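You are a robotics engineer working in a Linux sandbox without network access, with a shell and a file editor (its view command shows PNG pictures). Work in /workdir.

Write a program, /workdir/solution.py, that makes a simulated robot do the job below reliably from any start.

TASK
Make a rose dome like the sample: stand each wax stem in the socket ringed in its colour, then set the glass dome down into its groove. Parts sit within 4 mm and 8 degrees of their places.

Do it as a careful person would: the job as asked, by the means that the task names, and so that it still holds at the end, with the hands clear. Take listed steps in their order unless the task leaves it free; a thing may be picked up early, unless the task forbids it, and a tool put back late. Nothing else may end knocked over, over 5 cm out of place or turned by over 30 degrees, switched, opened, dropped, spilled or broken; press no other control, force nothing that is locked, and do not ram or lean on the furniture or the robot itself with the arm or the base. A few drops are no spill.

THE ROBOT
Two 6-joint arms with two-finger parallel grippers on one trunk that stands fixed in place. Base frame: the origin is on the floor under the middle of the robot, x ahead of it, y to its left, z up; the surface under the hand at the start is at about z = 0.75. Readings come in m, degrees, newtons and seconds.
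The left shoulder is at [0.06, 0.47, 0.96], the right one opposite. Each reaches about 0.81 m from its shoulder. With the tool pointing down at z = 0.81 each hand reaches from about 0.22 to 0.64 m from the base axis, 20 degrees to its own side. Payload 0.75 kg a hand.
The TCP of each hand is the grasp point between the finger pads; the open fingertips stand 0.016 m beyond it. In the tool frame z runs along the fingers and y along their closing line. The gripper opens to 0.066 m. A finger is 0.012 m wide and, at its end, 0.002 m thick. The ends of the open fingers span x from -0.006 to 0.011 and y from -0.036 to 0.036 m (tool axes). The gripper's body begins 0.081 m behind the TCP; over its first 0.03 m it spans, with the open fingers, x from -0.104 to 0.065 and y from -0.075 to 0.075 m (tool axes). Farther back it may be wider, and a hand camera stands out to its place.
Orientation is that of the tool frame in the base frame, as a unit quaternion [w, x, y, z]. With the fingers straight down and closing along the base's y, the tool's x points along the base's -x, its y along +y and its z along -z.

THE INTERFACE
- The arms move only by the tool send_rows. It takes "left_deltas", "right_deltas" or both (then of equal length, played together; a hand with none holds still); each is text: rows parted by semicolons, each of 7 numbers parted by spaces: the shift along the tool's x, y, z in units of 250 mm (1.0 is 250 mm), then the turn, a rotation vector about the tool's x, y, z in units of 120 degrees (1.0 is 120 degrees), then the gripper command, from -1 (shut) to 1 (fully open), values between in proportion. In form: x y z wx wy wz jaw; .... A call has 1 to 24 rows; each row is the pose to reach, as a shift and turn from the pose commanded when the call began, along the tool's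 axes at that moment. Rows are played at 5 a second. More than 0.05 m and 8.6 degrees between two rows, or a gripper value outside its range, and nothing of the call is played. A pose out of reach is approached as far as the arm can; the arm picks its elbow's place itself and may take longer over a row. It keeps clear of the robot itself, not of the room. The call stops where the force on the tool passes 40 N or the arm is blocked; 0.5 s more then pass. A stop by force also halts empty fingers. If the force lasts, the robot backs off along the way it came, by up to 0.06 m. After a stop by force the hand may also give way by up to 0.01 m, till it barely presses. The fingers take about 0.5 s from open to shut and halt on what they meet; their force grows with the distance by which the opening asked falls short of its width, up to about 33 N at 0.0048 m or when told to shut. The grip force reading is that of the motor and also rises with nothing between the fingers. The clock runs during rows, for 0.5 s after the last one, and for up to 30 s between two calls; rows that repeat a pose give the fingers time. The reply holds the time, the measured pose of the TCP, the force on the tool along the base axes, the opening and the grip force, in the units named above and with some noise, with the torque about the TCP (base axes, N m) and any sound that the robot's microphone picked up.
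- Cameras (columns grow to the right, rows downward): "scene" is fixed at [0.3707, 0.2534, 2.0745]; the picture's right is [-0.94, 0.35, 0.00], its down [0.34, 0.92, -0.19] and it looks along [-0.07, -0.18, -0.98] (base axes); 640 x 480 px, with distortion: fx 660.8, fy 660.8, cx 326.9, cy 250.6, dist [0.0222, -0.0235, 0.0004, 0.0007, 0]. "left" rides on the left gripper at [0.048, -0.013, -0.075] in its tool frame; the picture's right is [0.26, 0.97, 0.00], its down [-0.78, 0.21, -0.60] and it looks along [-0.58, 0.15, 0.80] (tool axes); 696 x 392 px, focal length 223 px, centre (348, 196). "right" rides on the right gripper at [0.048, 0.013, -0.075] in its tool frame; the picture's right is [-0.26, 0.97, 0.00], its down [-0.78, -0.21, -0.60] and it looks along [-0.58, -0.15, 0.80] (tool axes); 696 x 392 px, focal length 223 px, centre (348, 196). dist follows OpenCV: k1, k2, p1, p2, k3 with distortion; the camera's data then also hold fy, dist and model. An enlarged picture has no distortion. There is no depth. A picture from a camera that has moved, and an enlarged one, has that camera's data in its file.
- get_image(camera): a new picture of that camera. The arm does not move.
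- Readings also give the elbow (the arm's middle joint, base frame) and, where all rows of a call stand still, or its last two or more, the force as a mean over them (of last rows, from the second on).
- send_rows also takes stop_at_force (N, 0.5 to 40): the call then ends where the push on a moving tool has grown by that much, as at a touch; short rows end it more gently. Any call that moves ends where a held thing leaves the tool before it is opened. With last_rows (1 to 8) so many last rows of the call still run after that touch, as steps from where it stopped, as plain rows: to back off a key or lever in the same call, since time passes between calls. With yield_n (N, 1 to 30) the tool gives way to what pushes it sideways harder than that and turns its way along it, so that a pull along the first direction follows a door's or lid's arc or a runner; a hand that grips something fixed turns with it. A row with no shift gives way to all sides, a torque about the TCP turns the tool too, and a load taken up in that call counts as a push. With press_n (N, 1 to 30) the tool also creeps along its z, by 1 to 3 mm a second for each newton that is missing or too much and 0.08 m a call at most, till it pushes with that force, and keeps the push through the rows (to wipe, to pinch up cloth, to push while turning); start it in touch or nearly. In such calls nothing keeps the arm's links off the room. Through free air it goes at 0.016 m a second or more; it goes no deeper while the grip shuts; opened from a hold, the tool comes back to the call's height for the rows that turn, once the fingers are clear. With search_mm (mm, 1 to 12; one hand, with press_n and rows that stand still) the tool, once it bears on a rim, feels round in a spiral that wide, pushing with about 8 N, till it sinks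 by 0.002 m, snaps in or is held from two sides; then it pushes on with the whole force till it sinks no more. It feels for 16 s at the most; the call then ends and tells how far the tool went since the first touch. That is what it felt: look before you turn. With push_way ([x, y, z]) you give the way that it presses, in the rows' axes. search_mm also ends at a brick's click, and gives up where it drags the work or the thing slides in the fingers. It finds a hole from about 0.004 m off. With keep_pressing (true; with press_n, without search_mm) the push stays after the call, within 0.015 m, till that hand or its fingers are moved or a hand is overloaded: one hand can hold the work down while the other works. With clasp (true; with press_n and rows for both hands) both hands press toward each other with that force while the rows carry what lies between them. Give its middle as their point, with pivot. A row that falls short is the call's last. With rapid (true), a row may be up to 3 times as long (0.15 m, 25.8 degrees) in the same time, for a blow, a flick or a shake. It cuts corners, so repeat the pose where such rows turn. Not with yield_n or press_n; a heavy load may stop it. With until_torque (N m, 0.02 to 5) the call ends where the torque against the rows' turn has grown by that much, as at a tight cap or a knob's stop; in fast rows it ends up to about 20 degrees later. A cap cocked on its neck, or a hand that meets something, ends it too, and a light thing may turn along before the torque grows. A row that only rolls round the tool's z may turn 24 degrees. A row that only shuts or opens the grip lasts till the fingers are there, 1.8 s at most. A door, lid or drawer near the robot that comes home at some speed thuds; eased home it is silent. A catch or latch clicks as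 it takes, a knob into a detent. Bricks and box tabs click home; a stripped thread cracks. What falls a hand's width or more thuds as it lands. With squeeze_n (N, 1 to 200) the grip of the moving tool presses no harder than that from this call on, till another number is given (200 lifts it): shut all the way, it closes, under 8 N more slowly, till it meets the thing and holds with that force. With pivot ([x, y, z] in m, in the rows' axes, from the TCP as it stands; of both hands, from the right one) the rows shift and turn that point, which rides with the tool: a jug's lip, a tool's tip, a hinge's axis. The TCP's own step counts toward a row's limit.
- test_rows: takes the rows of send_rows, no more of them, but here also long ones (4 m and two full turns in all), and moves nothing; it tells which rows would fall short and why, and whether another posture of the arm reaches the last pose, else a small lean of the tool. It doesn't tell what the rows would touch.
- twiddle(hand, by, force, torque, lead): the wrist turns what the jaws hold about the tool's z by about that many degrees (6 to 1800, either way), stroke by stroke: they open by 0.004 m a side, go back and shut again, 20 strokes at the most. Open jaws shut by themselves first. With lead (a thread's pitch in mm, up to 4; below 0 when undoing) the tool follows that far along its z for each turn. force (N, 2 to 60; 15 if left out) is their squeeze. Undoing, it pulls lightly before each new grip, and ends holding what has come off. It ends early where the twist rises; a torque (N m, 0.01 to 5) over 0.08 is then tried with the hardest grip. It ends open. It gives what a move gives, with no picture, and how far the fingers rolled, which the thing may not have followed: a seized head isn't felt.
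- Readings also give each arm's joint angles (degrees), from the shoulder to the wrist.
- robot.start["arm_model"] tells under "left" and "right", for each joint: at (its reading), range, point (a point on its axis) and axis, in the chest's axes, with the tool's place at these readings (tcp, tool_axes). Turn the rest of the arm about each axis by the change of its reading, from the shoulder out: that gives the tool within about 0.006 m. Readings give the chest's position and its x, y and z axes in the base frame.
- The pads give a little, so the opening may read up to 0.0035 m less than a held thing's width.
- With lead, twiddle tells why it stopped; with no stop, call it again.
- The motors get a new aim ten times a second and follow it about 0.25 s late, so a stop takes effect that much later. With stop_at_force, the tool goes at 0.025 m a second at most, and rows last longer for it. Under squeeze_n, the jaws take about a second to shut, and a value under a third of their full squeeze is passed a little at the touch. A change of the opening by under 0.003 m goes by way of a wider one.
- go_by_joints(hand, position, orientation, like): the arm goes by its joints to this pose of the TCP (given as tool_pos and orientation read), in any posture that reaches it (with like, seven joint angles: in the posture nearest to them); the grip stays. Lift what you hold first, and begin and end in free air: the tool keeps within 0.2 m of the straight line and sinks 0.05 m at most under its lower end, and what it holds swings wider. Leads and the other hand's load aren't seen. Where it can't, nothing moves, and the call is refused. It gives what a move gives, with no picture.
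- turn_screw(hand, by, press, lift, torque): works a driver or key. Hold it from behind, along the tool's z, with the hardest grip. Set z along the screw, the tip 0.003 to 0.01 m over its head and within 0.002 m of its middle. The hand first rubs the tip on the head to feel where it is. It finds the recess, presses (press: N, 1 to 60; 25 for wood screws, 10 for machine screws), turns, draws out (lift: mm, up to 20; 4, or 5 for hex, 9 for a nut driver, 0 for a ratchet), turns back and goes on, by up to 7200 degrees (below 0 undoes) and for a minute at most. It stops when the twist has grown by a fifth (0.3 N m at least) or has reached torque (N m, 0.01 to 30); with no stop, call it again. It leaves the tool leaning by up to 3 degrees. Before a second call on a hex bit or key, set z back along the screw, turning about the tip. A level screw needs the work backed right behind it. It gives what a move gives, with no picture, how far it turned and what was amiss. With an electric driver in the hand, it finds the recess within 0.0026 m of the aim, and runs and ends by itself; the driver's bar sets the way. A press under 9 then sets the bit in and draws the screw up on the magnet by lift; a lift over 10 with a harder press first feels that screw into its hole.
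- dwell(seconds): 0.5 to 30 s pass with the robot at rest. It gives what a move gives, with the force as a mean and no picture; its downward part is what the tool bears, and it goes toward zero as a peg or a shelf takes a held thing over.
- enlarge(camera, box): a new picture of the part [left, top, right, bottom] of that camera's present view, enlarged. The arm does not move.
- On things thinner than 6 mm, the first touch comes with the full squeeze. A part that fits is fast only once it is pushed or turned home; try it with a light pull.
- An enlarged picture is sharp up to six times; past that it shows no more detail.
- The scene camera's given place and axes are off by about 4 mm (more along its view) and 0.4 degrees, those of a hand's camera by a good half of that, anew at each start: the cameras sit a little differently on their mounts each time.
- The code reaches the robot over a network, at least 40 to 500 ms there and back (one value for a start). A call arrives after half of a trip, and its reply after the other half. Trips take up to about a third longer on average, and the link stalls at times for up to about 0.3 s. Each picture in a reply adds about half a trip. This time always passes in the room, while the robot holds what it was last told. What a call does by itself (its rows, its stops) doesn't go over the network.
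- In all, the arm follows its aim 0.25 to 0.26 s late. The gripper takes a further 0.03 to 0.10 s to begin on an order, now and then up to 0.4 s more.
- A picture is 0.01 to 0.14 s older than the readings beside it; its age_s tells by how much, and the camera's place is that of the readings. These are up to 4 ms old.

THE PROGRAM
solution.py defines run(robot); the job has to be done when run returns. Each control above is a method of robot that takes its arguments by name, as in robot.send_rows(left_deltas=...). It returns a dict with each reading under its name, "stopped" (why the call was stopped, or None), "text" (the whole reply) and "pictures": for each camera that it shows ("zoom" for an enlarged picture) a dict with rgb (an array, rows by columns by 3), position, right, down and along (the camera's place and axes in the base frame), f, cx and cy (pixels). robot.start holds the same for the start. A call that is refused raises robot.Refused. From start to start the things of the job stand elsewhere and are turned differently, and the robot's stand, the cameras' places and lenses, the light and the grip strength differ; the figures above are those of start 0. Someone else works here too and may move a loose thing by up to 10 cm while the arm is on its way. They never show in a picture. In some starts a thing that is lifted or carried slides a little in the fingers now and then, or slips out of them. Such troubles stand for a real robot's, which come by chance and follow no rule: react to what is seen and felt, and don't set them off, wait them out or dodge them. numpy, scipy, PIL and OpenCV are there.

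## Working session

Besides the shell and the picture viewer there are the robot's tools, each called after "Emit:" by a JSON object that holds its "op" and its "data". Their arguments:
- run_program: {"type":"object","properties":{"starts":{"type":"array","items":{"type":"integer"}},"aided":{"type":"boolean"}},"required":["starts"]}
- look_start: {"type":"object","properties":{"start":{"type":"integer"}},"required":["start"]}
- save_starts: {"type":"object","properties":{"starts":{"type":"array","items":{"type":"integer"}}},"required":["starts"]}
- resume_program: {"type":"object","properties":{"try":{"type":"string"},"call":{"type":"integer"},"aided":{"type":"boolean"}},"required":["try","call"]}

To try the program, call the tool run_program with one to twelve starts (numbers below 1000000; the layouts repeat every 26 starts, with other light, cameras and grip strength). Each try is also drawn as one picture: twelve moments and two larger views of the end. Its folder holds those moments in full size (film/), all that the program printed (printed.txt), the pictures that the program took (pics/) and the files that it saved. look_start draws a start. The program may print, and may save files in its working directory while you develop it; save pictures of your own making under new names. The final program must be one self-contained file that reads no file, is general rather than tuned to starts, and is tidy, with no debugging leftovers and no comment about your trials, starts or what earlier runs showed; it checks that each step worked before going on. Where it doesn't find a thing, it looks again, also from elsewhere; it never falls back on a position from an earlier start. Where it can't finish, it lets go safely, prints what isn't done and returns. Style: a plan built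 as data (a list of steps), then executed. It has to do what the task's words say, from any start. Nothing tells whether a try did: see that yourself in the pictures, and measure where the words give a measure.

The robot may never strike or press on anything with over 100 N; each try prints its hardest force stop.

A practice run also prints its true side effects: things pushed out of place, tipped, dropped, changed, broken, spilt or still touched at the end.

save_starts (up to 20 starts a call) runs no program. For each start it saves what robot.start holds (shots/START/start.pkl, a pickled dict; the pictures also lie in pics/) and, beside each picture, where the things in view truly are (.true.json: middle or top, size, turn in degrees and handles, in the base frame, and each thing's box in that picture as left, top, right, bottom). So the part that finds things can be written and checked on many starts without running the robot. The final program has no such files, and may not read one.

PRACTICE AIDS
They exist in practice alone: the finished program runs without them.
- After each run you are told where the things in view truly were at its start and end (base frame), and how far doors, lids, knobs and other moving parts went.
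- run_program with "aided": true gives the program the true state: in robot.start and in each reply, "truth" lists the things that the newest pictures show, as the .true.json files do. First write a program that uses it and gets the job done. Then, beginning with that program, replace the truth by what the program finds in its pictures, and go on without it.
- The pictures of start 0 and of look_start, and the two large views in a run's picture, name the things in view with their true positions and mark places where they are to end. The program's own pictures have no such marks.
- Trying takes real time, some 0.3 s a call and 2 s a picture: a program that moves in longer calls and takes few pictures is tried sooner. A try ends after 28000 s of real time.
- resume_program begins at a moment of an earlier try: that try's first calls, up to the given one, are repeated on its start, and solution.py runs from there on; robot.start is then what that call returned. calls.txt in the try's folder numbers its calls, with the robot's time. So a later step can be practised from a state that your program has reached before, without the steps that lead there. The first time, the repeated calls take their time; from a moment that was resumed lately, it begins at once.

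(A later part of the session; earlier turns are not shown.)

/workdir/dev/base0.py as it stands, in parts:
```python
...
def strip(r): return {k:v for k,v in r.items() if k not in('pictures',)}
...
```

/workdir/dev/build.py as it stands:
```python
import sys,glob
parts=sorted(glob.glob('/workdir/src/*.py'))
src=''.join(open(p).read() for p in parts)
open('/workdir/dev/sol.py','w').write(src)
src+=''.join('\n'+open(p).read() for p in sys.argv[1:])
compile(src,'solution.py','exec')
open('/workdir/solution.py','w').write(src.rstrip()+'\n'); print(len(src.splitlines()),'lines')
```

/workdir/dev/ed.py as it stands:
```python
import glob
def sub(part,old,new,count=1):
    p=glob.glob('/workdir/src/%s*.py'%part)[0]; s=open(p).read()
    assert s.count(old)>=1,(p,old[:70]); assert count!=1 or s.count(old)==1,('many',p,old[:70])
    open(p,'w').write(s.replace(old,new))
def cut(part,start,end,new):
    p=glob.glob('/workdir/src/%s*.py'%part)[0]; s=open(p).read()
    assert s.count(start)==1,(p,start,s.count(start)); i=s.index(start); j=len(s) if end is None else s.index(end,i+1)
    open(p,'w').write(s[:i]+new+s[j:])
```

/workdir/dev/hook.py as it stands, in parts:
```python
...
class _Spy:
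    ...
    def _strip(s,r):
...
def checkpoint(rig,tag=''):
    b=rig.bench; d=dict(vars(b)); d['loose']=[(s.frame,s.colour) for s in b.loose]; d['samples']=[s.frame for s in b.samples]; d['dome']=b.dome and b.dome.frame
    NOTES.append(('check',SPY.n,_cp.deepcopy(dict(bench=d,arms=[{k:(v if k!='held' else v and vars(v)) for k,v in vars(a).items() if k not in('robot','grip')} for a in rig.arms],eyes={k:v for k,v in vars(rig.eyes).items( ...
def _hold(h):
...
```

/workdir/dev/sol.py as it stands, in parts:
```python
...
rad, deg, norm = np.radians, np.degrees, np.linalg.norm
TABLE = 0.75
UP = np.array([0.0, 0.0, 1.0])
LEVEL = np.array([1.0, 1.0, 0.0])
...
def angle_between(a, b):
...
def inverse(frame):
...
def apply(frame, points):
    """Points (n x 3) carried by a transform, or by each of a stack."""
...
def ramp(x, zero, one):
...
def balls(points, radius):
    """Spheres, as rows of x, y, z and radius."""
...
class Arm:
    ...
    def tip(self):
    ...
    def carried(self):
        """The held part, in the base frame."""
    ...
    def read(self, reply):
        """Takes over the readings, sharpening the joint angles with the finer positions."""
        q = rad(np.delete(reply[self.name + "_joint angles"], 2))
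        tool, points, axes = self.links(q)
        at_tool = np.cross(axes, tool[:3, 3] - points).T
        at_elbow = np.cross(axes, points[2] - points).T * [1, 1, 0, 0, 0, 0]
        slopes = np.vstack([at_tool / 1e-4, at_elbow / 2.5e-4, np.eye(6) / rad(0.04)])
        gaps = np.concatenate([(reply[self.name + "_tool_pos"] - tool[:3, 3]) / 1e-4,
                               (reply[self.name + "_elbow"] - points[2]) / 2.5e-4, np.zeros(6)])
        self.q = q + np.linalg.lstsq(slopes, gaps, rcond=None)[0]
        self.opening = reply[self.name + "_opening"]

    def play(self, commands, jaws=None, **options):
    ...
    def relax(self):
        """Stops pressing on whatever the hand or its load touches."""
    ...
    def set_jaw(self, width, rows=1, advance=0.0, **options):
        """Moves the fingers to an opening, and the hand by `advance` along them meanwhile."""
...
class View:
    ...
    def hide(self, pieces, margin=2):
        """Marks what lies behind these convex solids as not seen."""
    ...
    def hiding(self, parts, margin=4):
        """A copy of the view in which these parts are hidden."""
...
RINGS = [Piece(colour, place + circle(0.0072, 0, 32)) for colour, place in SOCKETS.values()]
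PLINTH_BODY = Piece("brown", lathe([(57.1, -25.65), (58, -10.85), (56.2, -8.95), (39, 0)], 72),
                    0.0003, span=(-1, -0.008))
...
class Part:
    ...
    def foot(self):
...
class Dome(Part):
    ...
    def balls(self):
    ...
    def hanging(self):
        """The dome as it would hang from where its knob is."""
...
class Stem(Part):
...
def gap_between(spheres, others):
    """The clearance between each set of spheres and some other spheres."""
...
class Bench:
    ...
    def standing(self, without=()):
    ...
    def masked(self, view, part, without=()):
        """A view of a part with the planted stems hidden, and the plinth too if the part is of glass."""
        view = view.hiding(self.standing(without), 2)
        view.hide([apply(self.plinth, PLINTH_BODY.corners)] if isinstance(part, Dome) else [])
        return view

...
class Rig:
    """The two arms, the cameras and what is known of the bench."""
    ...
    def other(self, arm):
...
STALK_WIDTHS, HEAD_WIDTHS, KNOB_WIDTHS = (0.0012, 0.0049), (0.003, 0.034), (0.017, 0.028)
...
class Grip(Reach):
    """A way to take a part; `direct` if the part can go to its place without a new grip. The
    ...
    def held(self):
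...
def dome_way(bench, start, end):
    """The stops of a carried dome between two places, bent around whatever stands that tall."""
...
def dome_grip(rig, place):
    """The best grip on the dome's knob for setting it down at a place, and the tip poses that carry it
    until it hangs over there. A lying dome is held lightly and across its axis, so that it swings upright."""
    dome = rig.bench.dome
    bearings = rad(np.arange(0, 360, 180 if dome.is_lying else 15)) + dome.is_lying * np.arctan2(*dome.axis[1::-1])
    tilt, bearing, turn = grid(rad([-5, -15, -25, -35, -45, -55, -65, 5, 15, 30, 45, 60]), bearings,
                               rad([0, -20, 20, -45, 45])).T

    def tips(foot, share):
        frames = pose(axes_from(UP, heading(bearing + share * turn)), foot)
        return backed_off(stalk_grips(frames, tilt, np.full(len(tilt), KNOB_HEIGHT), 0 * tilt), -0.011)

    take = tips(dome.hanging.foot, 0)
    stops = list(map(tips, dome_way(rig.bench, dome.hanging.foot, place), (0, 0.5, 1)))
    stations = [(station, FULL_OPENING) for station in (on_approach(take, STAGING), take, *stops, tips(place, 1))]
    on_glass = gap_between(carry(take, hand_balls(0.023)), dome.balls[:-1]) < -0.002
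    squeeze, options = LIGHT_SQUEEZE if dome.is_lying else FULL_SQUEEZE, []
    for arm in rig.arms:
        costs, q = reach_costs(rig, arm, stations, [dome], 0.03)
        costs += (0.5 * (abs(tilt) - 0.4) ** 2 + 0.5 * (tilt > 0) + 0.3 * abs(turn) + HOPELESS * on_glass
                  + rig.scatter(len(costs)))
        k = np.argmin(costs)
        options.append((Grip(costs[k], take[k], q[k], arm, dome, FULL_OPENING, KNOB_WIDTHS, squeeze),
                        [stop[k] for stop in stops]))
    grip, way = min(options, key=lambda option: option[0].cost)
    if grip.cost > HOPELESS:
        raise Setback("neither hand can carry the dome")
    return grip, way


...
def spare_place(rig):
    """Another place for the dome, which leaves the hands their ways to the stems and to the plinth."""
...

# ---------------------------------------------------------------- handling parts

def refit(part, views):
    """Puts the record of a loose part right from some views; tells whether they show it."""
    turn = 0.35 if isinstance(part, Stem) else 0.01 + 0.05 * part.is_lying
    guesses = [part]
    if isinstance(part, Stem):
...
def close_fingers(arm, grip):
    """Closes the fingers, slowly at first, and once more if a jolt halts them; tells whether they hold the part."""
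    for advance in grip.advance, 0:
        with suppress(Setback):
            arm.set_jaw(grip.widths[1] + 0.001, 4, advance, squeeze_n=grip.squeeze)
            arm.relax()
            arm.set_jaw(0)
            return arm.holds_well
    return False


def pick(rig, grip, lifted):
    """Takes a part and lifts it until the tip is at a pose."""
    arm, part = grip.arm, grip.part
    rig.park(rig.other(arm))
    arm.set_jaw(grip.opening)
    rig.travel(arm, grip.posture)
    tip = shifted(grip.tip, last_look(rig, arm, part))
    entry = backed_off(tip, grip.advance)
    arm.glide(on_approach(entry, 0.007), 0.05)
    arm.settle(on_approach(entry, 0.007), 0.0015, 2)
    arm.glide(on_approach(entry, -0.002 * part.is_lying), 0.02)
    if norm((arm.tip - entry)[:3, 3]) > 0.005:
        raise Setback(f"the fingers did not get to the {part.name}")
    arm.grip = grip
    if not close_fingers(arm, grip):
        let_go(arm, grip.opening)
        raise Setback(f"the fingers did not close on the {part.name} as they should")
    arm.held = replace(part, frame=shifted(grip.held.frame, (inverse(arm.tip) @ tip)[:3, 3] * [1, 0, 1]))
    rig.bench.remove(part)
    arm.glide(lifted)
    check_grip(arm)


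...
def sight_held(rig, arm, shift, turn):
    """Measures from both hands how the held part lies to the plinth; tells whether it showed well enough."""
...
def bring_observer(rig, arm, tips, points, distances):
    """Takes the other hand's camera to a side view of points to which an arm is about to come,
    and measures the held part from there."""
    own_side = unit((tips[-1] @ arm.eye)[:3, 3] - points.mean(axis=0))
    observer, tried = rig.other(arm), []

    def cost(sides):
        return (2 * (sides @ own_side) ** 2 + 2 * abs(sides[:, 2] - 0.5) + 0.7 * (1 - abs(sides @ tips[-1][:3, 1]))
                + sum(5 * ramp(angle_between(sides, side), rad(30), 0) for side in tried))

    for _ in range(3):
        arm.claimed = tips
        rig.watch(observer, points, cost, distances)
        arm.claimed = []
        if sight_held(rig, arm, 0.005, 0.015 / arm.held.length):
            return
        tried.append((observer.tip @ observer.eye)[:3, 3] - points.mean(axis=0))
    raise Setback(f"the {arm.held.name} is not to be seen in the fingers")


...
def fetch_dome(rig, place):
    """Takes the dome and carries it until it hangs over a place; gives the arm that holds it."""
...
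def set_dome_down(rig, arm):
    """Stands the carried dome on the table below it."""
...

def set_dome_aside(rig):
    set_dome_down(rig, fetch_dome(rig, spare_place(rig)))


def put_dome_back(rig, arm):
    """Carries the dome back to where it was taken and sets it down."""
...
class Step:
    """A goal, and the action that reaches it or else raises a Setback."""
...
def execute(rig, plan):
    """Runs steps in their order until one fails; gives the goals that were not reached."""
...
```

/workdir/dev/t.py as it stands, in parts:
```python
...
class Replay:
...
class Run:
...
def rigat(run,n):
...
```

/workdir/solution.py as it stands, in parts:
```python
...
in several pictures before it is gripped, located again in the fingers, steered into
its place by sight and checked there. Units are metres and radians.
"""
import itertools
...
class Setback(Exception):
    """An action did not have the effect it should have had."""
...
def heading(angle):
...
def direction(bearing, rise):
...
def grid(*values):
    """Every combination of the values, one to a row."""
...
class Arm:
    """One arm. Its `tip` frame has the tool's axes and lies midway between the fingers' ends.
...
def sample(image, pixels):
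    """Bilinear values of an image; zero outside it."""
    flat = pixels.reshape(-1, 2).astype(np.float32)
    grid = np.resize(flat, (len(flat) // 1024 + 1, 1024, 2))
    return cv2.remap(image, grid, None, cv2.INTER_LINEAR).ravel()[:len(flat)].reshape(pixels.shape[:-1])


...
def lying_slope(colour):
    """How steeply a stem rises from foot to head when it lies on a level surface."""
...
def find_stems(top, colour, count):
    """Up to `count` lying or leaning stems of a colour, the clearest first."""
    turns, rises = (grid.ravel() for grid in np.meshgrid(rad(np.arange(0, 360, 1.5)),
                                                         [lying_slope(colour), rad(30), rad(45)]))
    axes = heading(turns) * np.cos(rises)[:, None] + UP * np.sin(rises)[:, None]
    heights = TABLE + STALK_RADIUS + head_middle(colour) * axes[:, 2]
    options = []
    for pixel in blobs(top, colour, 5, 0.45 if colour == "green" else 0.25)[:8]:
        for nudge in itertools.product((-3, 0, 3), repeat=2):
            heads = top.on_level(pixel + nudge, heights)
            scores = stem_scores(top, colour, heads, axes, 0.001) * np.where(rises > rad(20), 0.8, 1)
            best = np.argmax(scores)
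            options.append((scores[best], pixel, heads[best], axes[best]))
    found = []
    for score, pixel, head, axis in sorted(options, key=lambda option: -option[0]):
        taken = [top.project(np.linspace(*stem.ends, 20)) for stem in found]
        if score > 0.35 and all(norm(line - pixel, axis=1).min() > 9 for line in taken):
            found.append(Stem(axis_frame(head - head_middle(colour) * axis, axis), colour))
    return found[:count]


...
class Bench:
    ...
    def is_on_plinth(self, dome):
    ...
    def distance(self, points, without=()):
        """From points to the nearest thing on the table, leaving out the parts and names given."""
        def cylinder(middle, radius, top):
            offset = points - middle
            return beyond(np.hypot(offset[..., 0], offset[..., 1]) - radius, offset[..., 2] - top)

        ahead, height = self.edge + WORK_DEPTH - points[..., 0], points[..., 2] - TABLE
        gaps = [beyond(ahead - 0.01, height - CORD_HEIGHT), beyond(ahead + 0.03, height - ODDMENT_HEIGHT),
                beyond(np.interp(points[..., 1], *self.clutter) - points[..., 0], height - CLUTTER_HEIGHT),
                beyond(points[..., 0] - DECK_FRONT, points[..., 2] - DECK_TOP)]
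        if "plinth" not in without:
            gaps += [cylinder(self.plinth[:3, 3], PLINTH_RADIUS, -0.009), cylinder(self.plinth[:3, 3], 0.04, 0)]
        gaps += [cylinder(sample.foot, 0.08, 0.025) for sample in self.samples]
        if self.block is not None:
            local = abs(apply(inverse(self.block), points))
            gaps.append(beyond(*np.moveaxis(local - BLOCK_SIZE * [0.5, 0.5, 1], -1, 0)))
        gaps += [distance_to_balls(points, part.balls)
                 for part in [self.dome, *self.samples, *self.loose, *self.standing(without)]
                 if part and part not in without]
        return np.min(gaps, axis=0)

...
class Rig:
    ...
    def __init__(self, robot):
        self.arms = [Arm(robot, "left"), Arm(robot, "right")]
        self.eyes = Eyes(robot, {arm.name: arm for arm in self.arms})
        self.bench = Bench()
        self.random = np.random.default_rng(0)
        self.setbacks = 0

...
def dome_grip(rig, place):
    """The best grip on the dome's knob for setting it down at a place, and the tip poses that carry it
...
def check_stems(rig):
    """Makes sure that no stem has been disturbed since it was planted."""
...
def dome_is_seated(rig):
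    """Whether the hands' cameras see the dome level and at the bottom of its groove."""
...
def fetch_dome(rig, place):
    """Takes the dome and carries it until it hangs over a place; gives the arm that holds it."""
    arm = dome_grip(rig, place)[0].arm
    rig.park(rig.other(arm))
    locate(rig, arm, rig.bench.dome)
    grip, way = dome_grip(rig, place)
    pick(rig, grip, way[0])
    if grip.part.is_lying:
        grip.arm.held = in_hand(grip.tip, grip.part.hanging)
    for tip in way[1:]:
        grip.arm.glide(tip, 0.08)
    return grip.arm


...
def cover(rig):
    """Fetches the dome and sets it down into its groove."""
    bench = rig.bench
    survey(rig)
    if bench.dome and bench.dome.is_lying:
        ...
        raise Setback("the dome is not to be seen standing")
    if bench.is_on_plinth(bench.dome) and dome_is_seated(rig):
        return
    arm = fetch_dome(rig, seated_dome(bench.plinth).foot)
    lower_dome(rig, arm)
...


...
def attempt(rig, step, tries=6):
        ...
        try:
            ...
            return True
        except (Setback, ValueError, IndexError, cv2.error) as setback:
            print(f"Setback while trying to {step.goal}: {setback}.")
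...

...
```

```bash
cd /workdir; cat > /tmp/e.py <<'E'
exec(open('/workdir/dev/ed.py').read())
sub('20','''        self.opening = reply[self.name + "_opening"]
''','''        self.opening, self.force = reply[self.name + "_opening"], reply[self.name + "_ft_force"]
''')
sub('80','''            arm.set_jaw(grip.widths[1] + 0.001, 4, advance, squeeze_n=grip.squeeze)
            arm.relax()
''','''            if arm.force[2] > FIRM_TOUCH:
                arm.relax()
            arm.set_jaw(grip.widths[1] + 0.001, 4, advance, squeeze_n=grip.squeeze)
            if arm.force[2] > LIGHT_TOUCH:
                arm.relax()
''')
sub('80','''# ---------------------------------------------------------------- handling parts

''','''# ---------------------------------------------------------------- handling parts

LIGHT_TOUCH, FIRM_TOUCH = 6, 12


''')
sub('80','''(inverse(arm.tip) @ tip)[:3, 3] * [1, 0, 1]))''','''(inverse(arm.tip) @ tip)[:3, 3] * [0.7, 0, 0.7]))''')
sub('60','''        """A view of a part with the planted stems hidden, and the plinth too if the part is of glass."""
        view = view.hiding(self.standing(without), 2)
        view.hide([apply(self.plinth, PLINTH_BODY.corners)] if isinstance(part, Dome) else [])
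''','''        """A view of a part in which the edges that could be taken for its own are hidden."""
        view = view.hiding(self.standing(without), 2)
        pieces = [PLINTH_BODY] if isinstance(part, Dome) else [ring for ring in RINGS if ring.material == "green"]
        view.hide([apply(self.plinth, piece.corners) for piece in pieces])
''')
sub('80','''    observer, tried = rig.other(arm), []

    def cost(sides):
        return (2 * (sides @ own_side) ** 2 + 2 * abs(sides[:, 2] - 0.5) + 0.7 * (1 - abs(sides @ tips[-1][:3, 1]))
                + sum(5 * ramp(angle_between(sides, side), rad(30), 0) for side in tried))
''','''    stalk = apply(tips[-1] @ arm.held.frame, np.outer([0.002, 0.012, 0.024], UP))
    sprigs = [stem.balls for stem in rig.bench.standing() if isinstance(arm.held, Stem) and not stem.is_rose]
    observer, tried = rig.other(arm), []

    def cost(sides):
        backdrop = balls(stalk[:, None, None] - sides[:, None] * np.arange(0.01, 0.06, 0.007)[:, None], 0)
        return (2 * (sides @ own_side) ** 2 + 2 * abs(sides[:, 2] - 0.5) + 0.7 * (1 - abs(sides @ tips[-1][:3, 1]))
                + sum(ramp(gap_between(backdrop, sprig), 0.005, 0.001).mean(axis=0) for sprig in sprigs)
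                + sum(5 * ramp(angle_between(sides, side), rad(30), 0) for side in tried))
''')
E
python3 /tmp/e.py; ls dev; cat > dev/a6.py <<'E'
# replay sight_held at the checkpoints with the present code, compare to the log
exec(open('/workdir/dev/t.py').read())
import re
np.set_printoptions(precision=1)
_m=Stem.measure
def m(s,*a):
    global F; F=_m(s,*a); return F
Stem.measure=m
for run in sys.argv[1:]:
    r=Replay('runs/'+run); R=Run(run); out=''
    T=open(f'runs/{run}/trace.txt').read()
    for e in [e for e in r.notes if e[0]=='check' and e[3]=='sight']:
        rig=rigat(run,e[1]); arm=[a for a in rig.arms if a.held][0]
        if isinstance(arm.held,Dome): continue
        arm.grip=Grip(0,0,0,arm,None,0,STALK_WIDTHS); before=arm.held.foot
        try: ok=sight_held(rig,arm,*((0.003,0.08) if arm.carried.foot[2]<.795 else (0.005,0.015/arm.held.length)))
        except Exception as x: out+=' EXC'; continue
        n=rig.eyes.robot.n; o=re.search(r'\[%d \d+\]    measure .*? d \[(.*?)\].*\[(.*?)\]'%n,T)
        d=1000*arm.tip[:3,:3]@((inverse(arm.tip)@F.frame)[:3,3]-before); d0=np.array(o.group(1).split(),float)
        if norm(d-d0)>0.6 or not ok: out+='\n  %d %s old %s [%s] new %s %s'%(n,arm.held.colour,d0,o.group(2),d,F.support.ravel())
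        else: out+='.'
    print(run,out,flush=True)
E
export OMP_NUM_THREADS=1 OPENBLAS_NUM_THREADS=1; python3 dev/a6.py 022_start{48,27,32,38,40,69} & python3 dev/a6.py 022_start{44,39,71,57,73,77}; wait
```

```text
a1.py
a2.py
a3.py
a3b.py
a4.py
a5.py
a6.py
a7.py
a8.py
a9.py
b1.py
b2.py
b3.py
base0.py
build.py
c1.py
c2.py
c3.py
c4.py
c5.py
cal.pkl
cal2.pkl
cal_data.py
cal_data2.py
cal_model.py
d1.py
ed.py
f1.py
f2.py
f3.py
f4.py
f5.py
f6.py
fake.py
g1.py
h1.py
h2.py
h3.py
h4.py
hook.py
ins.py
k1.py
k2.py
k3.py
k4.py
k5.py
k6.py
k7.py
lg.py
m.png
m1.png
mont.py
moves.py
ov0.png
ov1.png
ov2.png
overview.py
picks.py
sets.pkl
sol.py
t.py
v.py
vv.py
x_cal.py
x_fric.py
x_one.py
x_ref.py
x_settle.py
x_stop.py
x_survey.py
022_start44 ...........
  557 yellow old [ 0.9  0.9 -0.7] [0.7 0.8 0.2 0. ] new [-0.   0.3 -1.7] [0.4 0.9 0.  0. ]
  571 yellow old [ 0.4  2.2 -0.9] [0.2 0.9 0.1 0. ] new [ 0.3 -0.5 -1.7] [0.2 0.9 0.  0. ]
022_start48 .....
  301 red old [2.9 0.8 0.4] [0.6 0.7 1.  0.4] new [1.2 0.4 0.6] [0.8 0.7 1.  0.4]
  317 red old [ 3.   0.4 -0.4] [0.4 0.6 1.  0.4] new [-0.7 -0.3 -1.5] [0.9 0.8 1.  1. ]
  333 red old [ 2.5  0.7 -2. ] [0.3 0.5 1.  0.8] new [-3.5 -0.5 -0.7] [0.9 0.7 1.  0.9]..
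  424 red old [-0.4  0.1  1.2] [0.5 0.5 1.  0. ] new [ 3.5  0.3 -1. ] [0.1 0.6 1.  0.6].....
  645 yellow old [ 1.3 -2.  -0.8] [0.  0.8 0.8 0. ] new [-0.1 -0.2  0. ] [0.  0.7 0.9 0. ]
022_start39 ........
  569 red old [ 4.1 -1.8 -0.4] [1.  0.7 0.6 0.8] new [ 3.2 -1.9 -0.3] [1.  0.7 0.8 0.8]..
  721 yellow old [ 0.7 -1.6 -1.1] [0.  0.6 0.9 0. ] new [ 0.5 -1.4 -1. ] [0.  0.6 1.  0. ]
022_start27 ...........
  661 yellow old [-0.3  3.4 -1.5] [0.  0.9 0.2 0. ] new [-0.2  0.5 -1.6] [0.  0.9 0.  0. ]
022_start71 ......
  381 red old [ 4.  -0.2 -1.1] [0.2 0.3 0.9 0. ] new [-0.4  0.1  1.2] [0.7 0.3 0.8 0. ]......
022_start32 .....
  301 red old [ 4.6  0.6 -2.2] [0.2 0.9 1.  0.7] new [ 0.2 -0.2  0.3] [0.9 0.5 1.  0.2].....
  526 yellow old [-1.2  3.1 -0.5] [0.4 0.6 0.  0. ] new [-0.6  1.1 -0.6] [0.  0.5 0.  0. ]
022_start57 ...........
  591 yellow old [ 1.  -1.9  0.9] [0.  0.6 0.4 0. ] new [ 0.9 -1.9  0.8] [0.  0.6 0.4 0. ]
022_start38 .......
  415 pink old [ 0.4  1.7 -1. ] [0.9 0.8 0.6 0. ] new [ 0.1  1.  -0.9] [0.9 0.8 0.  0. ]...
  566 yellow old [-0.5  1.2  1.4] [0.1 0.6 0.6 0. ] new [-0.2  0.4  0.2] [0.  0.7 0.5 0. ]
022_start73 ...........
  657 yellow old [-0.5  0.5 -0.1] [0.  0.5 0.9 0. ] new [-0.4  0.5 -0.1] [0.  0.5 0.9 0. ]
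022_start40 ...
  232 green old [-1.   0.5  3.1] [1.  1.  0.7 0. ] new [-1.1  0.7  2.3] [1.  1.  0.6 0. ]..
  357 green old [ 3.8 -0.5 -2.9] [0.1 1.  0.7 0. ] new [ 3.5 -0.5 -2.9] [0.  1.  0.7 0. ].....
  529 pink old [-1.2  2.  -1.2] [1.  1.  0.1 0. ] new [-1.1  1.4 -0.9] [1. 1. 0. 0.].....
  706 yellow old [ 2.9 -5.2  0. ] [0.  0.7 0.6 0. ] new [ 0.8 -0.8 -1.4] [0.  0.8 0.8 0. ]
022_start77 .........
  558 yellow old [-0.3  0.4 -1.8] [0.4 1.  0.6 0.4] new [-0.3  0.2 -2. ] [0.2 1.  0.4 0.5]
  621 red old [ 17.6 -25.8   6.6] [0.7 0.8 0.9 0. ] new [ 18.  -26.1   5.7] [0.7 0.7 1.  0. ]..
022_start69 ...........
  595 yellow old [ 1.   0.6 -1.5] [0.6 1.  0.2 0. ] new [ 0.5 -1.  -1.3] [0. 1. 0. 0.]
```

```bash
cd /workdir; grep -n -A6 STOPPED runs/019_start43/trace.txt | cut -c1-160; sed -n '712,722p' runs/019_start43/calls.txt | cut -c1-120; cat > dev/mkresume.py <<'E'
# mkresume.py RUN N [steps] -> dev/x_resume.py
import sys,pickle,base64,zlib,numpy as np
states=[]
for arg in sys.argv[2:]:
    run,n=arg.split(':')
    LOG,NOTES=pickle.load(open(f'/workdir/runs/{run}/log.pkl','rb'))
    e=[e for e in NOTES if e[0]=='check' and e[1]<=int(n)][-1]; print(run,e[1],e[3])
    L=[x for x in LOG if not isinstance(x[2],str)]
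    states.append(([x[2]['t'] for x in L[:e[1]+1] if 't' in x[2]][-1],LOG[0][2],e[2]))
blob=base64.b64encode(zlib.compress(pickle.dumps(states))).decode()
open('/workdir/dev/x_resume.py','w').write('''
import base64 as _b, zlib as _z, pickle as _p
def run(robot):
    _,first,d=min(_p.loads(_z.decompress(_b.b64decode(%r))),key=lambda s:abs(s[0]-robot.start['t']))
    first['pictures']['scene']['rgb']=np.zeros((480,640,3))
    robot.start={**first,**{k:v for k,v in robot.start.items() if k not in('pictures','arm_model','chest position')}}
    LOG[0]=('start',{},{**robot._strip(robot.start),'pictures':LOG[0][2]['pictures']})
    rig=Rig(robot)
    b=rig.bench; vars(b).update(d['bench']); b.loose=[Stem(*x) for x in b.loose]; b.samples=[Dome(f) for f in b.samples]; b.dome=None if b.dome is None else Dome(b.dome)
    for a,x in zip(rig.arms,d['arms']):
        vars(a).update(x); h=x['held']; a.held=h and (Stem(**h) if 'colour' in h else Dome(**h))
    vars(rig.eyes).update(d['eyes'])
    print(execute(rig,[Step(f.__name__,f) for f in (%s)]))
'''%(blob,sys.argv[1]))
E
python3 dev/mkresume.py clear_hands,cover,clear_hands 019_start43:718; python3 dev/build.py dev/x_resume.py dev/hook.py
```

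```text
244:[711 1059] STOPPED stopped in row 15 (right hand): the held thing left the tool; the commanded pose is now the measured one
245-[711 1059]   setback: the right arm was stopped in row 15 (right hand): the held thing left the tool; the commanded pose is now the measured one
246-[711 1059] CLEAR_HANDS
247-[718 1068] COVER
248-[724 1071] survey [401.2 -24. ] dome [398.1 -14.9] []
249-[724 1071] DOME_IS_SEATED
250-[728 1078]     plinth left [ 0.2 -0.4  0.4] 0.1 [0.  0.5 0.  1.  1.  0.  1. ]
712 1060.5 s dwell
713 1061.6 s dwell
714 1062.5 s go_by_joints
715 1064.3 s go_by_joints
716 1066.2 s go_by_joints
717 1067.5 s send_rows
718 1068.3 s go_by_joints
719 1069.5 s dwell
720 1070.7 s dwell
721 1070.8 s enlarge
722 1071.0 s enlarge
019_start43 718 cover
2386 lines
```

Emit:
{"op": "resume_program", "data": {"try": "019_start43", "call": 718, "aided": true}}

```text
start 43: the program ran to its end; ended at 1059 s after 2 calls; force stops 0; side effects: none; picture: runs/023_start43/film.png
truly, at the start (base frame, m): yellow wax rose stem middle [0.512, 0.119, 0.759], turned 67.0 degrees; pink wax rose stem middle [0.276, 0.136, 0.759], turned 134.0 degrees; red wax rose stem middle [0.411, 0.162, 0.779], turned -62.0 degrees; green leaf sprig middle [0.247, 0.221, 0.756], turned -20.0 degrees; green leaf sprig middle [0.289, 0.031, 0.756], turned 86.0 degrees; green leaf sprig middle [0.486, -0.13, 0.756], turned 153.0 degrees; glass dome middle [0.321, -0.222, 0.833], turned -81.0 degrees; walnut plinth middle [0.395, -0.02, 0.764], turned -90.0 degrees; drying block middle [0.365, 0.165, 0.762], turned -90.0 degrees; finished sample middle [0.389, -0.365, 0.838], turned -90.0 degrees; warming plate cord middle [0.599, -0.24, 0.757]
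truly, at the end (base frame, m): yellow wax rose stem middle [0.385, -0.002, 0.795], turned 44.0 degrees; pink wax rose stem middle [0.384, -0.037, 0.806], turned -130.0 degrees; red wax rose stem middle [0.413, -0.019, 0.817], turned -64.0 degrees; green leaf sprig middle [0.411, 0.003, 0.791], turned -31.0 degrees; green leaf sprig middle [0.368, -0.021, 0.791], turned -97.0 degrees; green leaf sprig middle [0.41, -0.044, 0.791], turned -42.0 degrees; glass dome middle [0.28, -0.097, 0.797], turned -164.0 degrees; finished sample middle [0.389, -0.365, 0.838], turned -90.0 degrees
truly, parts that move: fan rotor turns from 0 (shut) to 360 (open) degrees: 0 at the start, 0 to 0 on the way, 0 at the end; dial turns from 0 (shut) to 355 (open) degrees: 0 at the start, 0 to 0 on the way, 0 at the end; sprung tweezer leaf turns from 0 (shut) to 6 (open) degrees: -0 at the start, -0 to -0 on the way, -0 at the end; wick case lid turns from 0 (shut) to 125 (open) degrees: -0 at the start, -0 to -0 on the way, -0 at the end
gaps = self.distance(spheres[..., :3], without)
  File "solution.py", line 1168, in distance
    beyond(np.interp(points[..., 1], *self.clutter) - points[..., 0], height - CLUTTER_HEIGHT),
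           ~~~~~~~~~^^^^^^^^^^^^^^^^^^^^^^^^^^^^^^^
TypeError: Value after * must be an iterable, not NoneType

real 1 s, cpu 0 s
```

```bash
cd /workdir; sed -i "s/^    vars(rig.eyes).update(d\['eyes'\])/    vars(rig.eyes).update(d['eyes'])\n    if b.clutter is None: b.edge=None/" dev/mkresume.py; python3 dev/mkresume.py cover,clear_hands 019_start43:718; python3 dev/build.py dev/x_resume.py dev/hook.py
```

```text
019_start43 718 cover
2387 lines
```

Emit:
{"op": "resume_program", "data": {"try": "019_start43", "call": 718, "aided": true}}

```text
start 43: the program ran to its end; ended at 1239 s after 136 calls; force stops 0; side effects: none; picture: runs/024_start43/film.png
truly, at the start (base frame, m): yellow wax rose stem middle [0.512, 0.119, 0.759], turned 67.0 degrees; pink wax rose stem middle [0.276, 0.136, 0.759], turned 134.0 degrees; red wax rose stem middle [0.411, 0.162, 0.779], turned -62.0 degrees; green leaf sprig middle [0.247, 0.221, 0.756], turned -20.0 degrees; green leaf sprig middle [0.289, 0.031, 0.756], turned 86.0 degrees; green leaf sprig middle [0.486, -0.13, 0.756], turned 153.0 degrees; glass dome middle [0.321, -0.222, 0.833], turned -81.0 degrees; walnut plinth middle [0.395, -0.02, 0.764], turned -90.0 degrees; drying block middle [0.365, 0.165, 0.762], turned -90.0 degrees; finished sample middle [0.389, -0.365, 0.838], turned -90.0 degrees; warming plate cord middle [0.599, -0.24, 0.757]
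truly, at the end (base frame, m): yellow wax rose stem middle [0.385, -0.002, 0.795], turned 44.0 degrees; pink wax rose stem middle [0.384, -0.037, 0.806], turned -130.0 degrees; red wax rose stem middle [0.413, -0.019, 0.817], turned -64.0 degrees; green leaf sprig middle [0.411, 0.004, 0.791], turned -31.0 degrees; green leaf sprig middle [0.368, -0.021, 0.791], turned -97.0 degrees; green leaf sprig middle [0.411, -0.044, 0.791], turned -42.0 degrees; glass dome middle [0.395, -0.019, 0.843], turned -100.0 degrees; finished sample middle [0.389, -0.365, 0.838], turned -90.0 degrees
truly, parts that move: fan button slides from 0 (shut) to 2 (open) mm: -0 at the start, -0 to -0 on the way, -0 at the end; fan rotor turns from 0 (shut) to 360 (open) degrees: 0 at the start, 0 to 0 on the way, 0 at the end
Setback while trying to cover: the right arm was stopped in row 18 (right hand): the held thing left the tool; the commanded pose is now the measured one.
[]
real 128 s, cpu 19 s
```

```bash
cd /workdir; grep -v " plinth \|settle" runs/024_start43/trace.txt | cut -c1-150 | head -32; python3 dev/lg.py 024_start43 right 20 32 | cut -c1-210
```

```text
[0 0] COVER
[6 1058] survey [401.5 -24.2] dome [ 309.3 -183.1] []
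[6 1058] SET_DOME_ASIDE
[6 1058] FETCH_DOME
[6 1058] LOCATE
[17 1077]    measure dome d [ 0.9  0.3 -1.3] 0.7 z 45.7 [0.9 0.9 0.8 1. ]
[17 1077]  pick dome direct right HEAD cost 0.59 open 66 lean 85 place 157.0 bite 11.0 y 0.0 roll 0 q [ 68  36  75  -4  74 -37]
[24 1088]       glide [-0.7 -0.9  0.8] 
[25 1090]       glide [-0.3 -0.3  0.9] 
[28 1098] STOPPED stopped in row 18 (right hand): the held thing left the tool; the commanded pose is now the measured one
[28 1098]   setback: the right arm was stopped in row 18 (right hand): the held thing left the tool; the commanded pose is now the measured one
[28 1098] CLEAR_HANDS
[35 1108] COVER
[41 1110] survey [401.5 -24.2] dome [268.3 -24.3] []
[41 1110] FETCH_DOME
[41 1110] LOCATE
[51 1126]    measure dome d [ 1.4  0.9 -1.9] 0.3 z -1.9 [0.7 0.7 0.7 0.5]
[51 1126]  pick dome direct right cost 0.03 open 66 lean -25 place 157.0 bite 11.0 y 0.0 roll 0 q [ 57  15  92  21  58 125]
[58 1137]       glide [ 1.4 -0.   1.2] 
[60 1139]       glide [-0.1 -0.4  0.7] 
[63 1146]       glide [-0.9 -0.5 -1.7] 
[63 1146]   held lean -25 place 155.5 bite 9.8 y 0.0 0.0232
[64 1148]       glide [-0.6 -1.1 -1.9] 
[65 1150]       glide [-1.1 -0.4 -2.3] foot [ -1.6  -1.3 114.2] tilt [0.2 0.5]
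[65 1150] LOWER_DOME
[65 1150] REFUSED go_by_joints it found no way there; nothing moved
[66 1155] REFUSED go_by_joints it found no way there; nothing moved
[78 1168]    measure dome d [1.4 2.2 2.2] 0.9 z 144.0 [0.8 0.8 0.9 1. ]
[78 1168]   sighted True lean -25 place 152.1 bite 8.6 y -0.1 foot [  0.7   1.5 116. ] tilt [-0.5 -0.2]
[79 1170]       glide [-0.2  0.2  0.1] foot [  0.2   0.4 110.1] tilt [-0.2 -0.1]
[86 1176]    measure dome d [-0.1 -0.   0.1] 0.0 z 138.7 [0.8 0.9 0.9 1. ]
[86 1176]   sighted True lean -25 place 152.2 bite 8.8 y -0.2 foot [ -0.1   0.3 110.7] tilt [-0.1 -0.2]
20 go_by_joints {'hand': 'right', 'like': [68, 22, 0, 75, -4, 73, -37]} t 1083.1 [0.2635, -0.0133, 0.9644] F [2.6, 9.1, 0.1] op 0.066 0.1 [67.6, 24.5, 0.0, 74.4, -4.3, 74.0, -36.4] 
21 go_by_joints {'hand': 'right', 'like': [67, 36, 0, 75, -4, 73, -37]} t 1084.2 [0.26, -0.0231, 0.8608] F [0.5, 1.7, 1.1] op 0.066 0.0 [67.6, 36.1, 0.0, 75.0, -4.3, 73.4, -36.4] 
22 dwell {'seconds': 0.5} t 1085.4 [0.2602, -0.0232, 0.8601] F [0.7, 0.9, 1.9] op 0.066 0.1 [67.6, 36.1, 0.0, 75.0, -4.3, 73.3, -36.4] 
24 send_rows {'right_deltas': '8 rows, last -0.015 -0.007 0.212 0.001 0.001 -0.000 1.000'} t 1087.9 [0.2608, -0.0248, 0.8074] F [0.1, 1.8, 1.5] op 0.066 0.0 [67.4, 40.5, 0.0, 77.9, -4.4, 66.1, -36.2] 
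25 send_rows {'right_deltas': '5 rows, last -0.012 -0.006 0.026 0.002 -0.004 0.001 1.000'} t 1089.6 [0.2614, -0.0246, 0.7986] F [-2.0, -5.6, 2.4] op 0.066 0.1 [67.3, 41.7, 0.0, 77.8, -4.4, 65.4, -36.2] 
26 send_rows {'right_deltas': '4 rows, last 0.000 0.000 0.000 0.000 -0.000 -0.000 -0.121', 'squeeze_n': 5} t 1092.7 [0.2619, -0.0232, 0.7978] F [-1.9, -4.2, 1.5] op 0.03 0.0 [67.3, 41.9, 0.0, 77.5, -4.4, 65.2, 
27 send_rows {'right_deltas': '1 rows, last 0.000 0.000 0.000 0.000 -0.000 -0.000 -1.000'} t 1094.2 [0.2619, -0.0231, 0.7978] F [-2.8, -4.8, 1.7] op 0.0236 6.6 [67.3, 41.9, 0.0, 77.5, -4.4, 65.2, -36.2] 
28 send_rows {'right_deltas': '24 rows, last 0.101 0.006 -1.028 0.001 0.001 0.001 -1.000'} t 1098.4 [0.2598, -0.0226, 1.0053] F [2.0, 5.7, 1.8] op 0.0133 0.1 [67.6, 30.9, 0.0, 55.8, -4.1, 97.6, -38.3] 
29 dwell {'seconds': 0.5} t 1099.5 [0.2594, -0.0238, 1.0052] F [-0.7, -1.0, -0.2] op 0.0 14.6 [67.6, 30.9, 0.0, 55.8, -4.1, 98.0, -38.3] 
30 dwell {'seconds': 0.5} t 1100.7 [0.2594, -0.0238, 1.0053] F [0.3, 0.2, -0.3] op 0.0 14.7 [67.6, 30.9, 0.0, 55.8, -4.1, 98.0, -38.3] 
31 go_by_joints {'hand': 'left', 'like': [-35, -25, 0, 99, 0, 105, 0]} t 1101.5 [0.2594, -0.0238, 1.0053] F [-0.4, 0.6, -0.4] op 0.0 14.4 [67.6, 30.9, 0.0, 55.8, -4.1, 98.0, -38.3] 
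32 go_by_joints {'hand': 'right', 'like': [68, 30, 0, 55, -4, 98, -38]} t 1102.4 [0.2594, -0.0238, 1.0054] F [-1.4, -3.2, -2.2] op 0.0 14.2 [67.6, 30.9, 0.0, 55.8, -4.1, 98.0, -38.3] 
```

View /workdir/runs/024_start43/film.png

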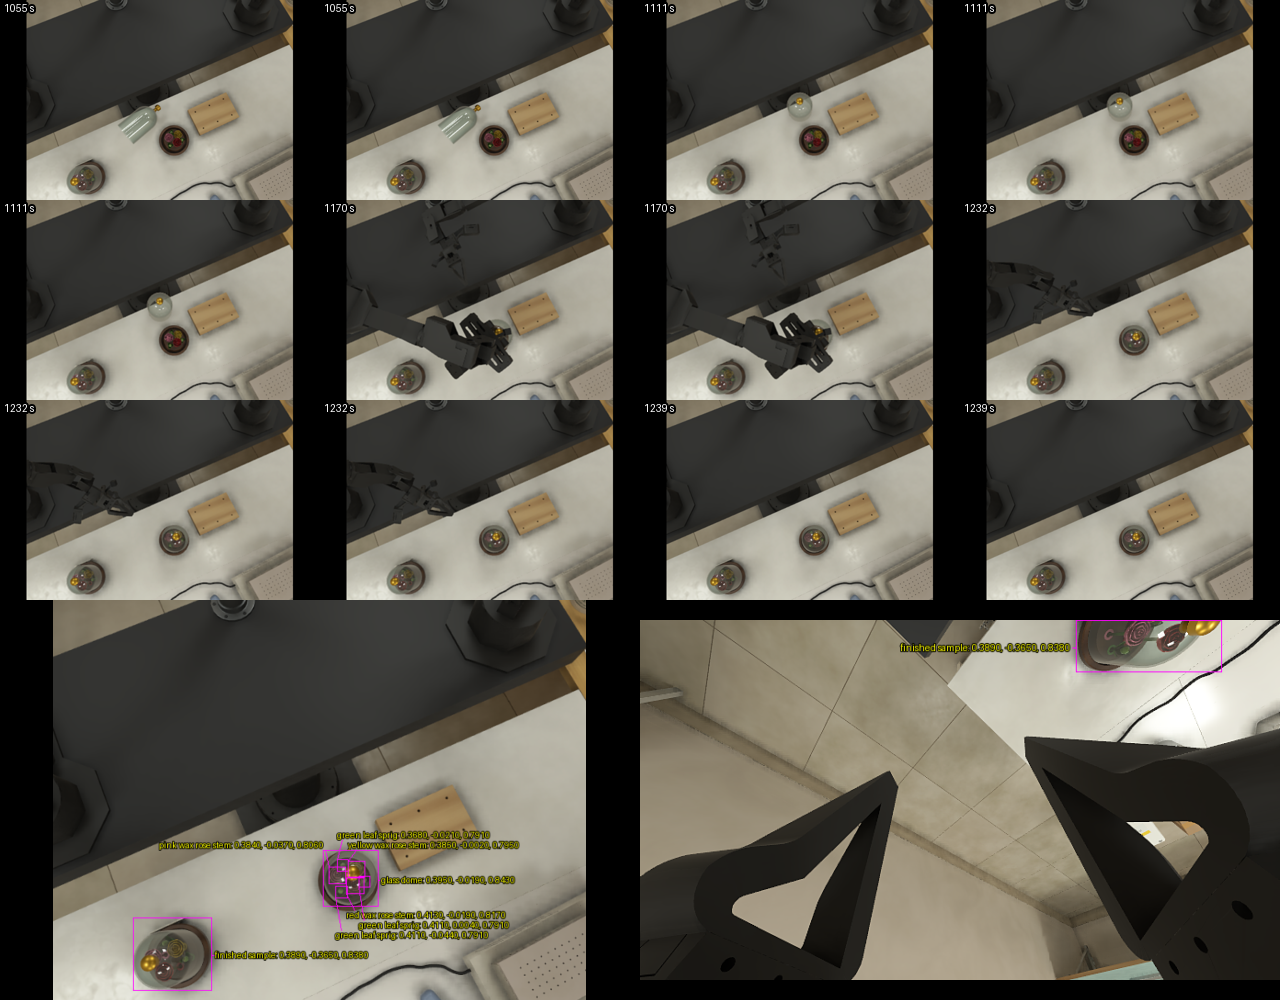

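```bash
cd /workdir; cat > /tmp/e.py <<'E'
exec(open('/workdir/dev/ed.py').read())
sub('70','''    stops = list(map(tips, dome_way(rig.bench, dome.hanging.foot, place), (0, 0.5, 1)))
''','''    rims = [place + 0.012 * UP] if dome.is_lying else dome_way(rig.bench, dome.foot, place)
    stops = list(map(tips, rims, (0, 0.5, 1)))
''')
sub('80','''def set_dome_aside(rig):
    set_dome_down(rig, fetch_dome(rig, spare_place(rig)))
''','''def set_dome_aside(rig):
    """Moves a standing dome out of the way; a lying one is only stood up where it lies."""
    dome = rig.bench.dome
    set_dome_down(rig, fetch_dome(rig, dome.middle * LEVEL + TABLE * UP if dome.is_lying else spare_place(rig)))
''')
E
python3 /tmp/e.py; python3 dev/build.py dev/x_resume.py dev/hook.py
```

```text
2390 lines
```

Emit:
{"op": "resume_program", "data": {"try": "019_start43", "call": 718, "aided": true}}

```text
start 43: the program ran to its end; ended at 1228 s after 126 calls; force stops 0; side effects: none; picture: runs/025_start43/film.png
truly, at the start (base frame, m): yellow wax rose stem middle [0.512, 0.119, 0.759], turned 67.0 degrees; pink wax rose stem middle [0.276, 0.136, 0.759], turned 134.0 degrees; red wax rose stem middle [0.411, 0.162, 0.779], turned -62.0 degrees; green leaf sprig middle [0.247, 0.221, 0.756], turned -20.0 degrees; green leaf sprig middle [0.289, 0.031, 0.756], turned 86.0 degrees; green leaf sprig middle [0.486, -0.13, 0.756], turned 153.0 degrees; glass dome middle [0.321, -0.222, 0.833], turned -81.0 degrees; walnut plinth middle [0.395, -0.02, 0.764], turned -90.0 degrees; drying block middle [0.365, 0.165, 0.762], turned -90.0 degrees; finished sample middle [0.389, -0.365, 0.838], turned -90.0 degrees; warming plate cord middle [0.599, -0.24, 0.757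]
truly, at the end (base frame, m): yellow wax rose stem middle [0.385, -0.002, 0.795], turned 44.0 degrees; pink wax rose stem middle [0.384, -0.037, 0.806], turned -130.0 degrees; red wax rose stem middle [0.413, -0.019, 0.817], turned -64.0 degrees; green leaf sprig middle [0.411, 0.004, 0.791], turned -31.0 degrees; green leaf sprig middle [0.368, -0.021, 0.791], turned -97.0 degrees; green leaf sprig middle [0.411, -0.044, 0.791], turned -42.0 degrees; glass dome middle [0.396, -0.019, 0.843], turned -86.0 degrees; finished sample middle [0.389, -0.365, 0.838], turned -90.0 degrees
[]
real 157 s, cpu 20 s
```

```bash
cd /workdir; grep -v " plinth \|settle" runs/025_start43/trace.txt | cut -c1-150 | head -24; python3 dev/lg.py 025_start43 right 26 34 | cut -c1-190
```

```text
[0 0] COVER
[6 1058] survey [401.5 -24.2] dome [ 309.3 -183.1] []
[6 1058] SET_DOME_ASIDE
[6 1058] FETCH_DOME
[6 1058] LOCATE
[13 1071]    measure dome d [ 1.5  0.4 -2.2] 0.7 z 44.8 [0.8 0.9 0.8 0.9]
[13 1071]  pick dome direct right HEAD cost 0.56 open 66 lean 85 place 157.0 bite 11.0 y 0.0 roll 0 q [ 68  36  75  -4  74 -37]
[20 1082]       glide [-0.3 -0.3  1.5] 
[21 1083]       glide [-0.2 -0.8 -0.3] 
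[24 1092]       glide [0.1 0.1 0.1] 
[24 1092]   held lean 85 place 156.6 bite 13.7 y 0.0 0.0211
[24 1092] SET_DOME_DOWN
[25 1094]       glide [0.3 0.2 0.8] 
[29 1100]       glide [ 0.4 -1.7 -1.3] 
[39 1108] survey [401.5 -24.2] dome [ 288.  -119.7] []
[39 1108] FETCH_DOME
[39 1108] LOCATE
[48 1122]    measure dome d [ 0.8  1.2 -0.8] 0.7 z -0.8 [0.8 0.3 0.8 0.9]
[48 1122]  pick dome direct right cost 0.00 open 66 lean -26 place 157.0 bite 11.0 y 0.0 roll 0 q [  69    3  108  -25   57 -113]
[53 1130]       glide [0.2 0.9 1.4] 
[54 1132]       glide [-0.4  0.9  0.3] 
[57 1138]       glide [-0.1  0.3 -1.5] 
[57 1138]   held lean -26 place 156.6 bite 11.1 y 0.0 0.0232
[58 1140]       glide [-0.5 -1.  -1.1] 
26 send_rows {'right_deltas': '2 rows, last -0.002 -0.002 -0.024 0.005 -0.004 -0.001 -1.000'} t 1095.2 [0.2806, -0.0955, 0.9099] F [0.9, 2.7, -1.6] op 0.0211 5.1 [61.5, 22.2, 0.0, 88.6, -4.6
27 send_rows {'right_deltas': '2 rows, last 0.000 0.000 0.000 0.000 -0.000 0.000 1.000'} t 1096.7 [0.2806, -0.0956, 0.9099] F [0.7, 2.8, 0.5] op 0.066 0.1 [61.5, 22.2, 0.0, 88.6, -4.6, 73.5,
28 dwell {'seconds': 0.5} t 1097.8 [0.2806, -0.0956, 0.9099] F [1.1, 1.7, -1.2] op 0.066 0.1 [61.5, 22.2, 0.0, 88.6, -4.6, 73.4, -42.8] 
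29 send_rows {'right_deltas': '7 rows, last -0.001 -0.000 -0.186 0.005 -0.006 -0.001 1.000'} t 1099.9 [0.2799, -0.0936, 0.9484] F [0.8, 0.5, -4.2] op 0.066 0.1 [61.7, 20.3, 0.0, 83.9, -4.4, 
30 go_by_joints {'hand': 'right', 'like': [62, 13, 0, 83, -4, 80, -43]} t 1100.9 [0.2787, -0.0946, 0.9933] F [2.1, 3.6, -0.8] op 0.066 0.0 [61.8, 14.4, 0.0, 83.9, -4.5, 80.2, -42.9] 
31 go_by_joints {'hand': 'right', 'like': [13, -9, 0, 92, -2, 93, -21]} t 1102.7 [0.3811, -0.4011, 1.0997] F [5.1, 1.3, 1.2] op 0.066 0.0 [13.6, -7.9, 0.0, 91.5, -2.5, 92.8, -21.4] 
32 go_by_joints {'hand': 'right', 'like': [-35, -31, 0, 100, 0, 105, 0]} t 1104.6 [0.2224, -0.5831, 1.1564] F [2.8, -0.7, 2.2] op 0.066 0.0 [-34.7, -30.9, 0.0, 100.0, -0.1, 104.9, 0.1] 
33 go_by_joints {'hand': 'right', 'like': [-35, -25, 0, 99, 0, 105, 0]} t 1105.7 [0.2371, -0.594, 1.1355] F [-1.9, 1.6, -2.2] op 0.066 0.0 [-34.9, -25.1, 0.0, 100.0, -0.1, 105.2, 0.0] 
34 dwell {'seconds': 0.5} t 1106.8 [0.2372, -0.5941, 1.1355] F [-0.7, 1.4, -1.4] op 0.066 0.1 [-34.9, -25.1, 0.0, 100.0, -0.1, 105.2, 0.0] 
```

```bash
cd /workdir; cat > /tmp/e.py <<'E'
exec(open('/workdir/dev/ed.py').read())
sub('10','''its place by sight and checked there. Units are metres and radians.
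''','''its place by sight and checked there. The plan, a list of steps, is at the end of the file.
Units are metres, radians and newtons; the parts' profiles are given in millimetres.
''')
sub('30','''    grid = np.resize(flat, (len(flat) // 1024 + 1, 1024, 2))
    return cv2.remap(image, grid, None''','''    table = np.resize(flat, (len(flat) // 1024 + 1, 1024, 2))
    return cv2.remap(image, table, None''')
sub('50','''    turns, rises = (grid.ravel() for grid in np.meshgrid(rad(np.arange(0, 360, 1.5)),
                                                         [lying_slope(colour), rad(30), rad(45)]))
    axes = heading(turns) * np.cos(rises)[:, None] + UP * np.sin(rises)[:, None]
''','''    rises, bearings = grid([lying_slope(colour), rad(30), rad(45)], rad(np.arange(0, 360, 1.5))).T
    axes = direction(bearings, rises)
''')
sub('60','[cylinder(sample.foot, 0.08, 0.025) for sample in self.samples]','[cylinder(dome.foot, 0.08, 0.025) for dome in self.samples]')
sub('60','''        self.arms = [Arm(robot, "left"), Arm(robot, "right")]
''','''        self.robot = robot
        self.arms = [Arm(robot, "left"), Arm(robot, "right")]
''')
sub('90','except (Setback, ValueError, IndexError, cv2.error) as setback:','except (Setback, rig.robot.Refused, ValueError, IndexError, cv2.error) as setback:')
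sub('80','''    if bench.is_on_plinth(bench.dome) and dome_is_seated(rig):
        return
''','''    if bench.is_on_plinth(bench.dome):
        if dome_is_seated(rig):
            return
    elif rig.setbacks:
        check_stems(rig)
''')
sub('80','''    arm = dome_grip(rig, place)[0].arm
''','''    if rig.bench.dome is None:
        raise Setback("the dome is not to be seen")
    arm = dome_grip(rig, place)[0].arm
''')
sub('80','''LIGHT_TOUCH, FIRM_TOUCH = 6, 12
''','''# Upward forces on a hand whose fingertips rest on the table.
LIGHT_TOUCH, FIRM_TOUCH = 6, 12
''')
E
python3 /tmp/e.py; cat dev/build.py; python3 dev/build.py; python3 - <<'E'
import ast,re,collections
s=open('/workdir/solution.py').read(); t=ast.parse(s)
words=collections.Counter(re.findall(r'\w+',s))
names=[n.name for n in ast.walk(t) if isinstance(n,(ast.FunctionDef,ast.ClassDef))]+[x.id for n in t.body if isinstance(n,ast.Assign) for x in ast.walk(n) if isinstance(x,ast.Name) and isinstance(x.ctx,ast.Store)]+[a.asname or a.name for n in t.body if isinstance(n,(ast.Import,ast.ImportFrom)) for a in n.names]
print('unused',[n for n in names if words[n]<2])
for f in ast.walk(t):
    if isinstance(f,ast.FunctionDef):
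        st={x.id for x in ast.walk(f) if isinstance(x,ast.Name) and isinstance(x.ctx,ast.Store)}|{a.arg for a in f.args.args}; ld={x.id for x in ast.walk(f) if isinstance(x,ast.Name) and isinstance(x.ctx,ast.Load)}
        if st-ld-{'_','self'}: print(f.name,st-ld)
print('long',[i+1 for i,l in enumerate(s.splitlines()) if len(l)>120], 'blank3',s.count('\n\n\n\n'))
print([l for l in s.splitlines() if re.search(r'print\(|open\(|truth|pickle|trial|debug',l)])
E
```

```text
import sys,glob
parts=sorted(glob.glob('/workdir/src/*.py'))
src=''.join(open(p).read() for p in parts)
open('/workdir/dev/sol.py','w').write(src)
src+=''.join('\n'+open(p).read() for p in sys.argv[1:])
compile(src,'solution.py','exec')
open('/workdir/solution.py','w').write(src.rstrip()+'\n'); print(len(src.splitlines()),'lines')
2291 lines
unused []
long [] blank3 1
['            print(f"Setback while trying to {step.goal}: {setback}.")', '    print("Not done: " + "; ".join(undone) + "." if undone else "The rose dome is finished.")']
```

```bash
cd /workdir; sed -i "s/if k not in('arms','eyes','bench')/if k not in('arms','eyes','bench','robot')/" dev/hook.py; python3 - <<'E'
import glob,re
for i,p in enumerate(sorted(glob.glob('/workdir/src/*.py'))):
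    s=open(p).read().strip('\n')+'\n'; open(p,'w').write(('\n\n' if i else '')+s)
E
python3 dev/build.py; python3 -c "
s=open('solution.py').read(); print(s.count('\n\n\n\n')); import solution"; rm -rf __pycache__; cp -r src /tmp/src_bak6; cp solution.py /tmp/solution_clean6.py
```

```text
2290 lines
0
```

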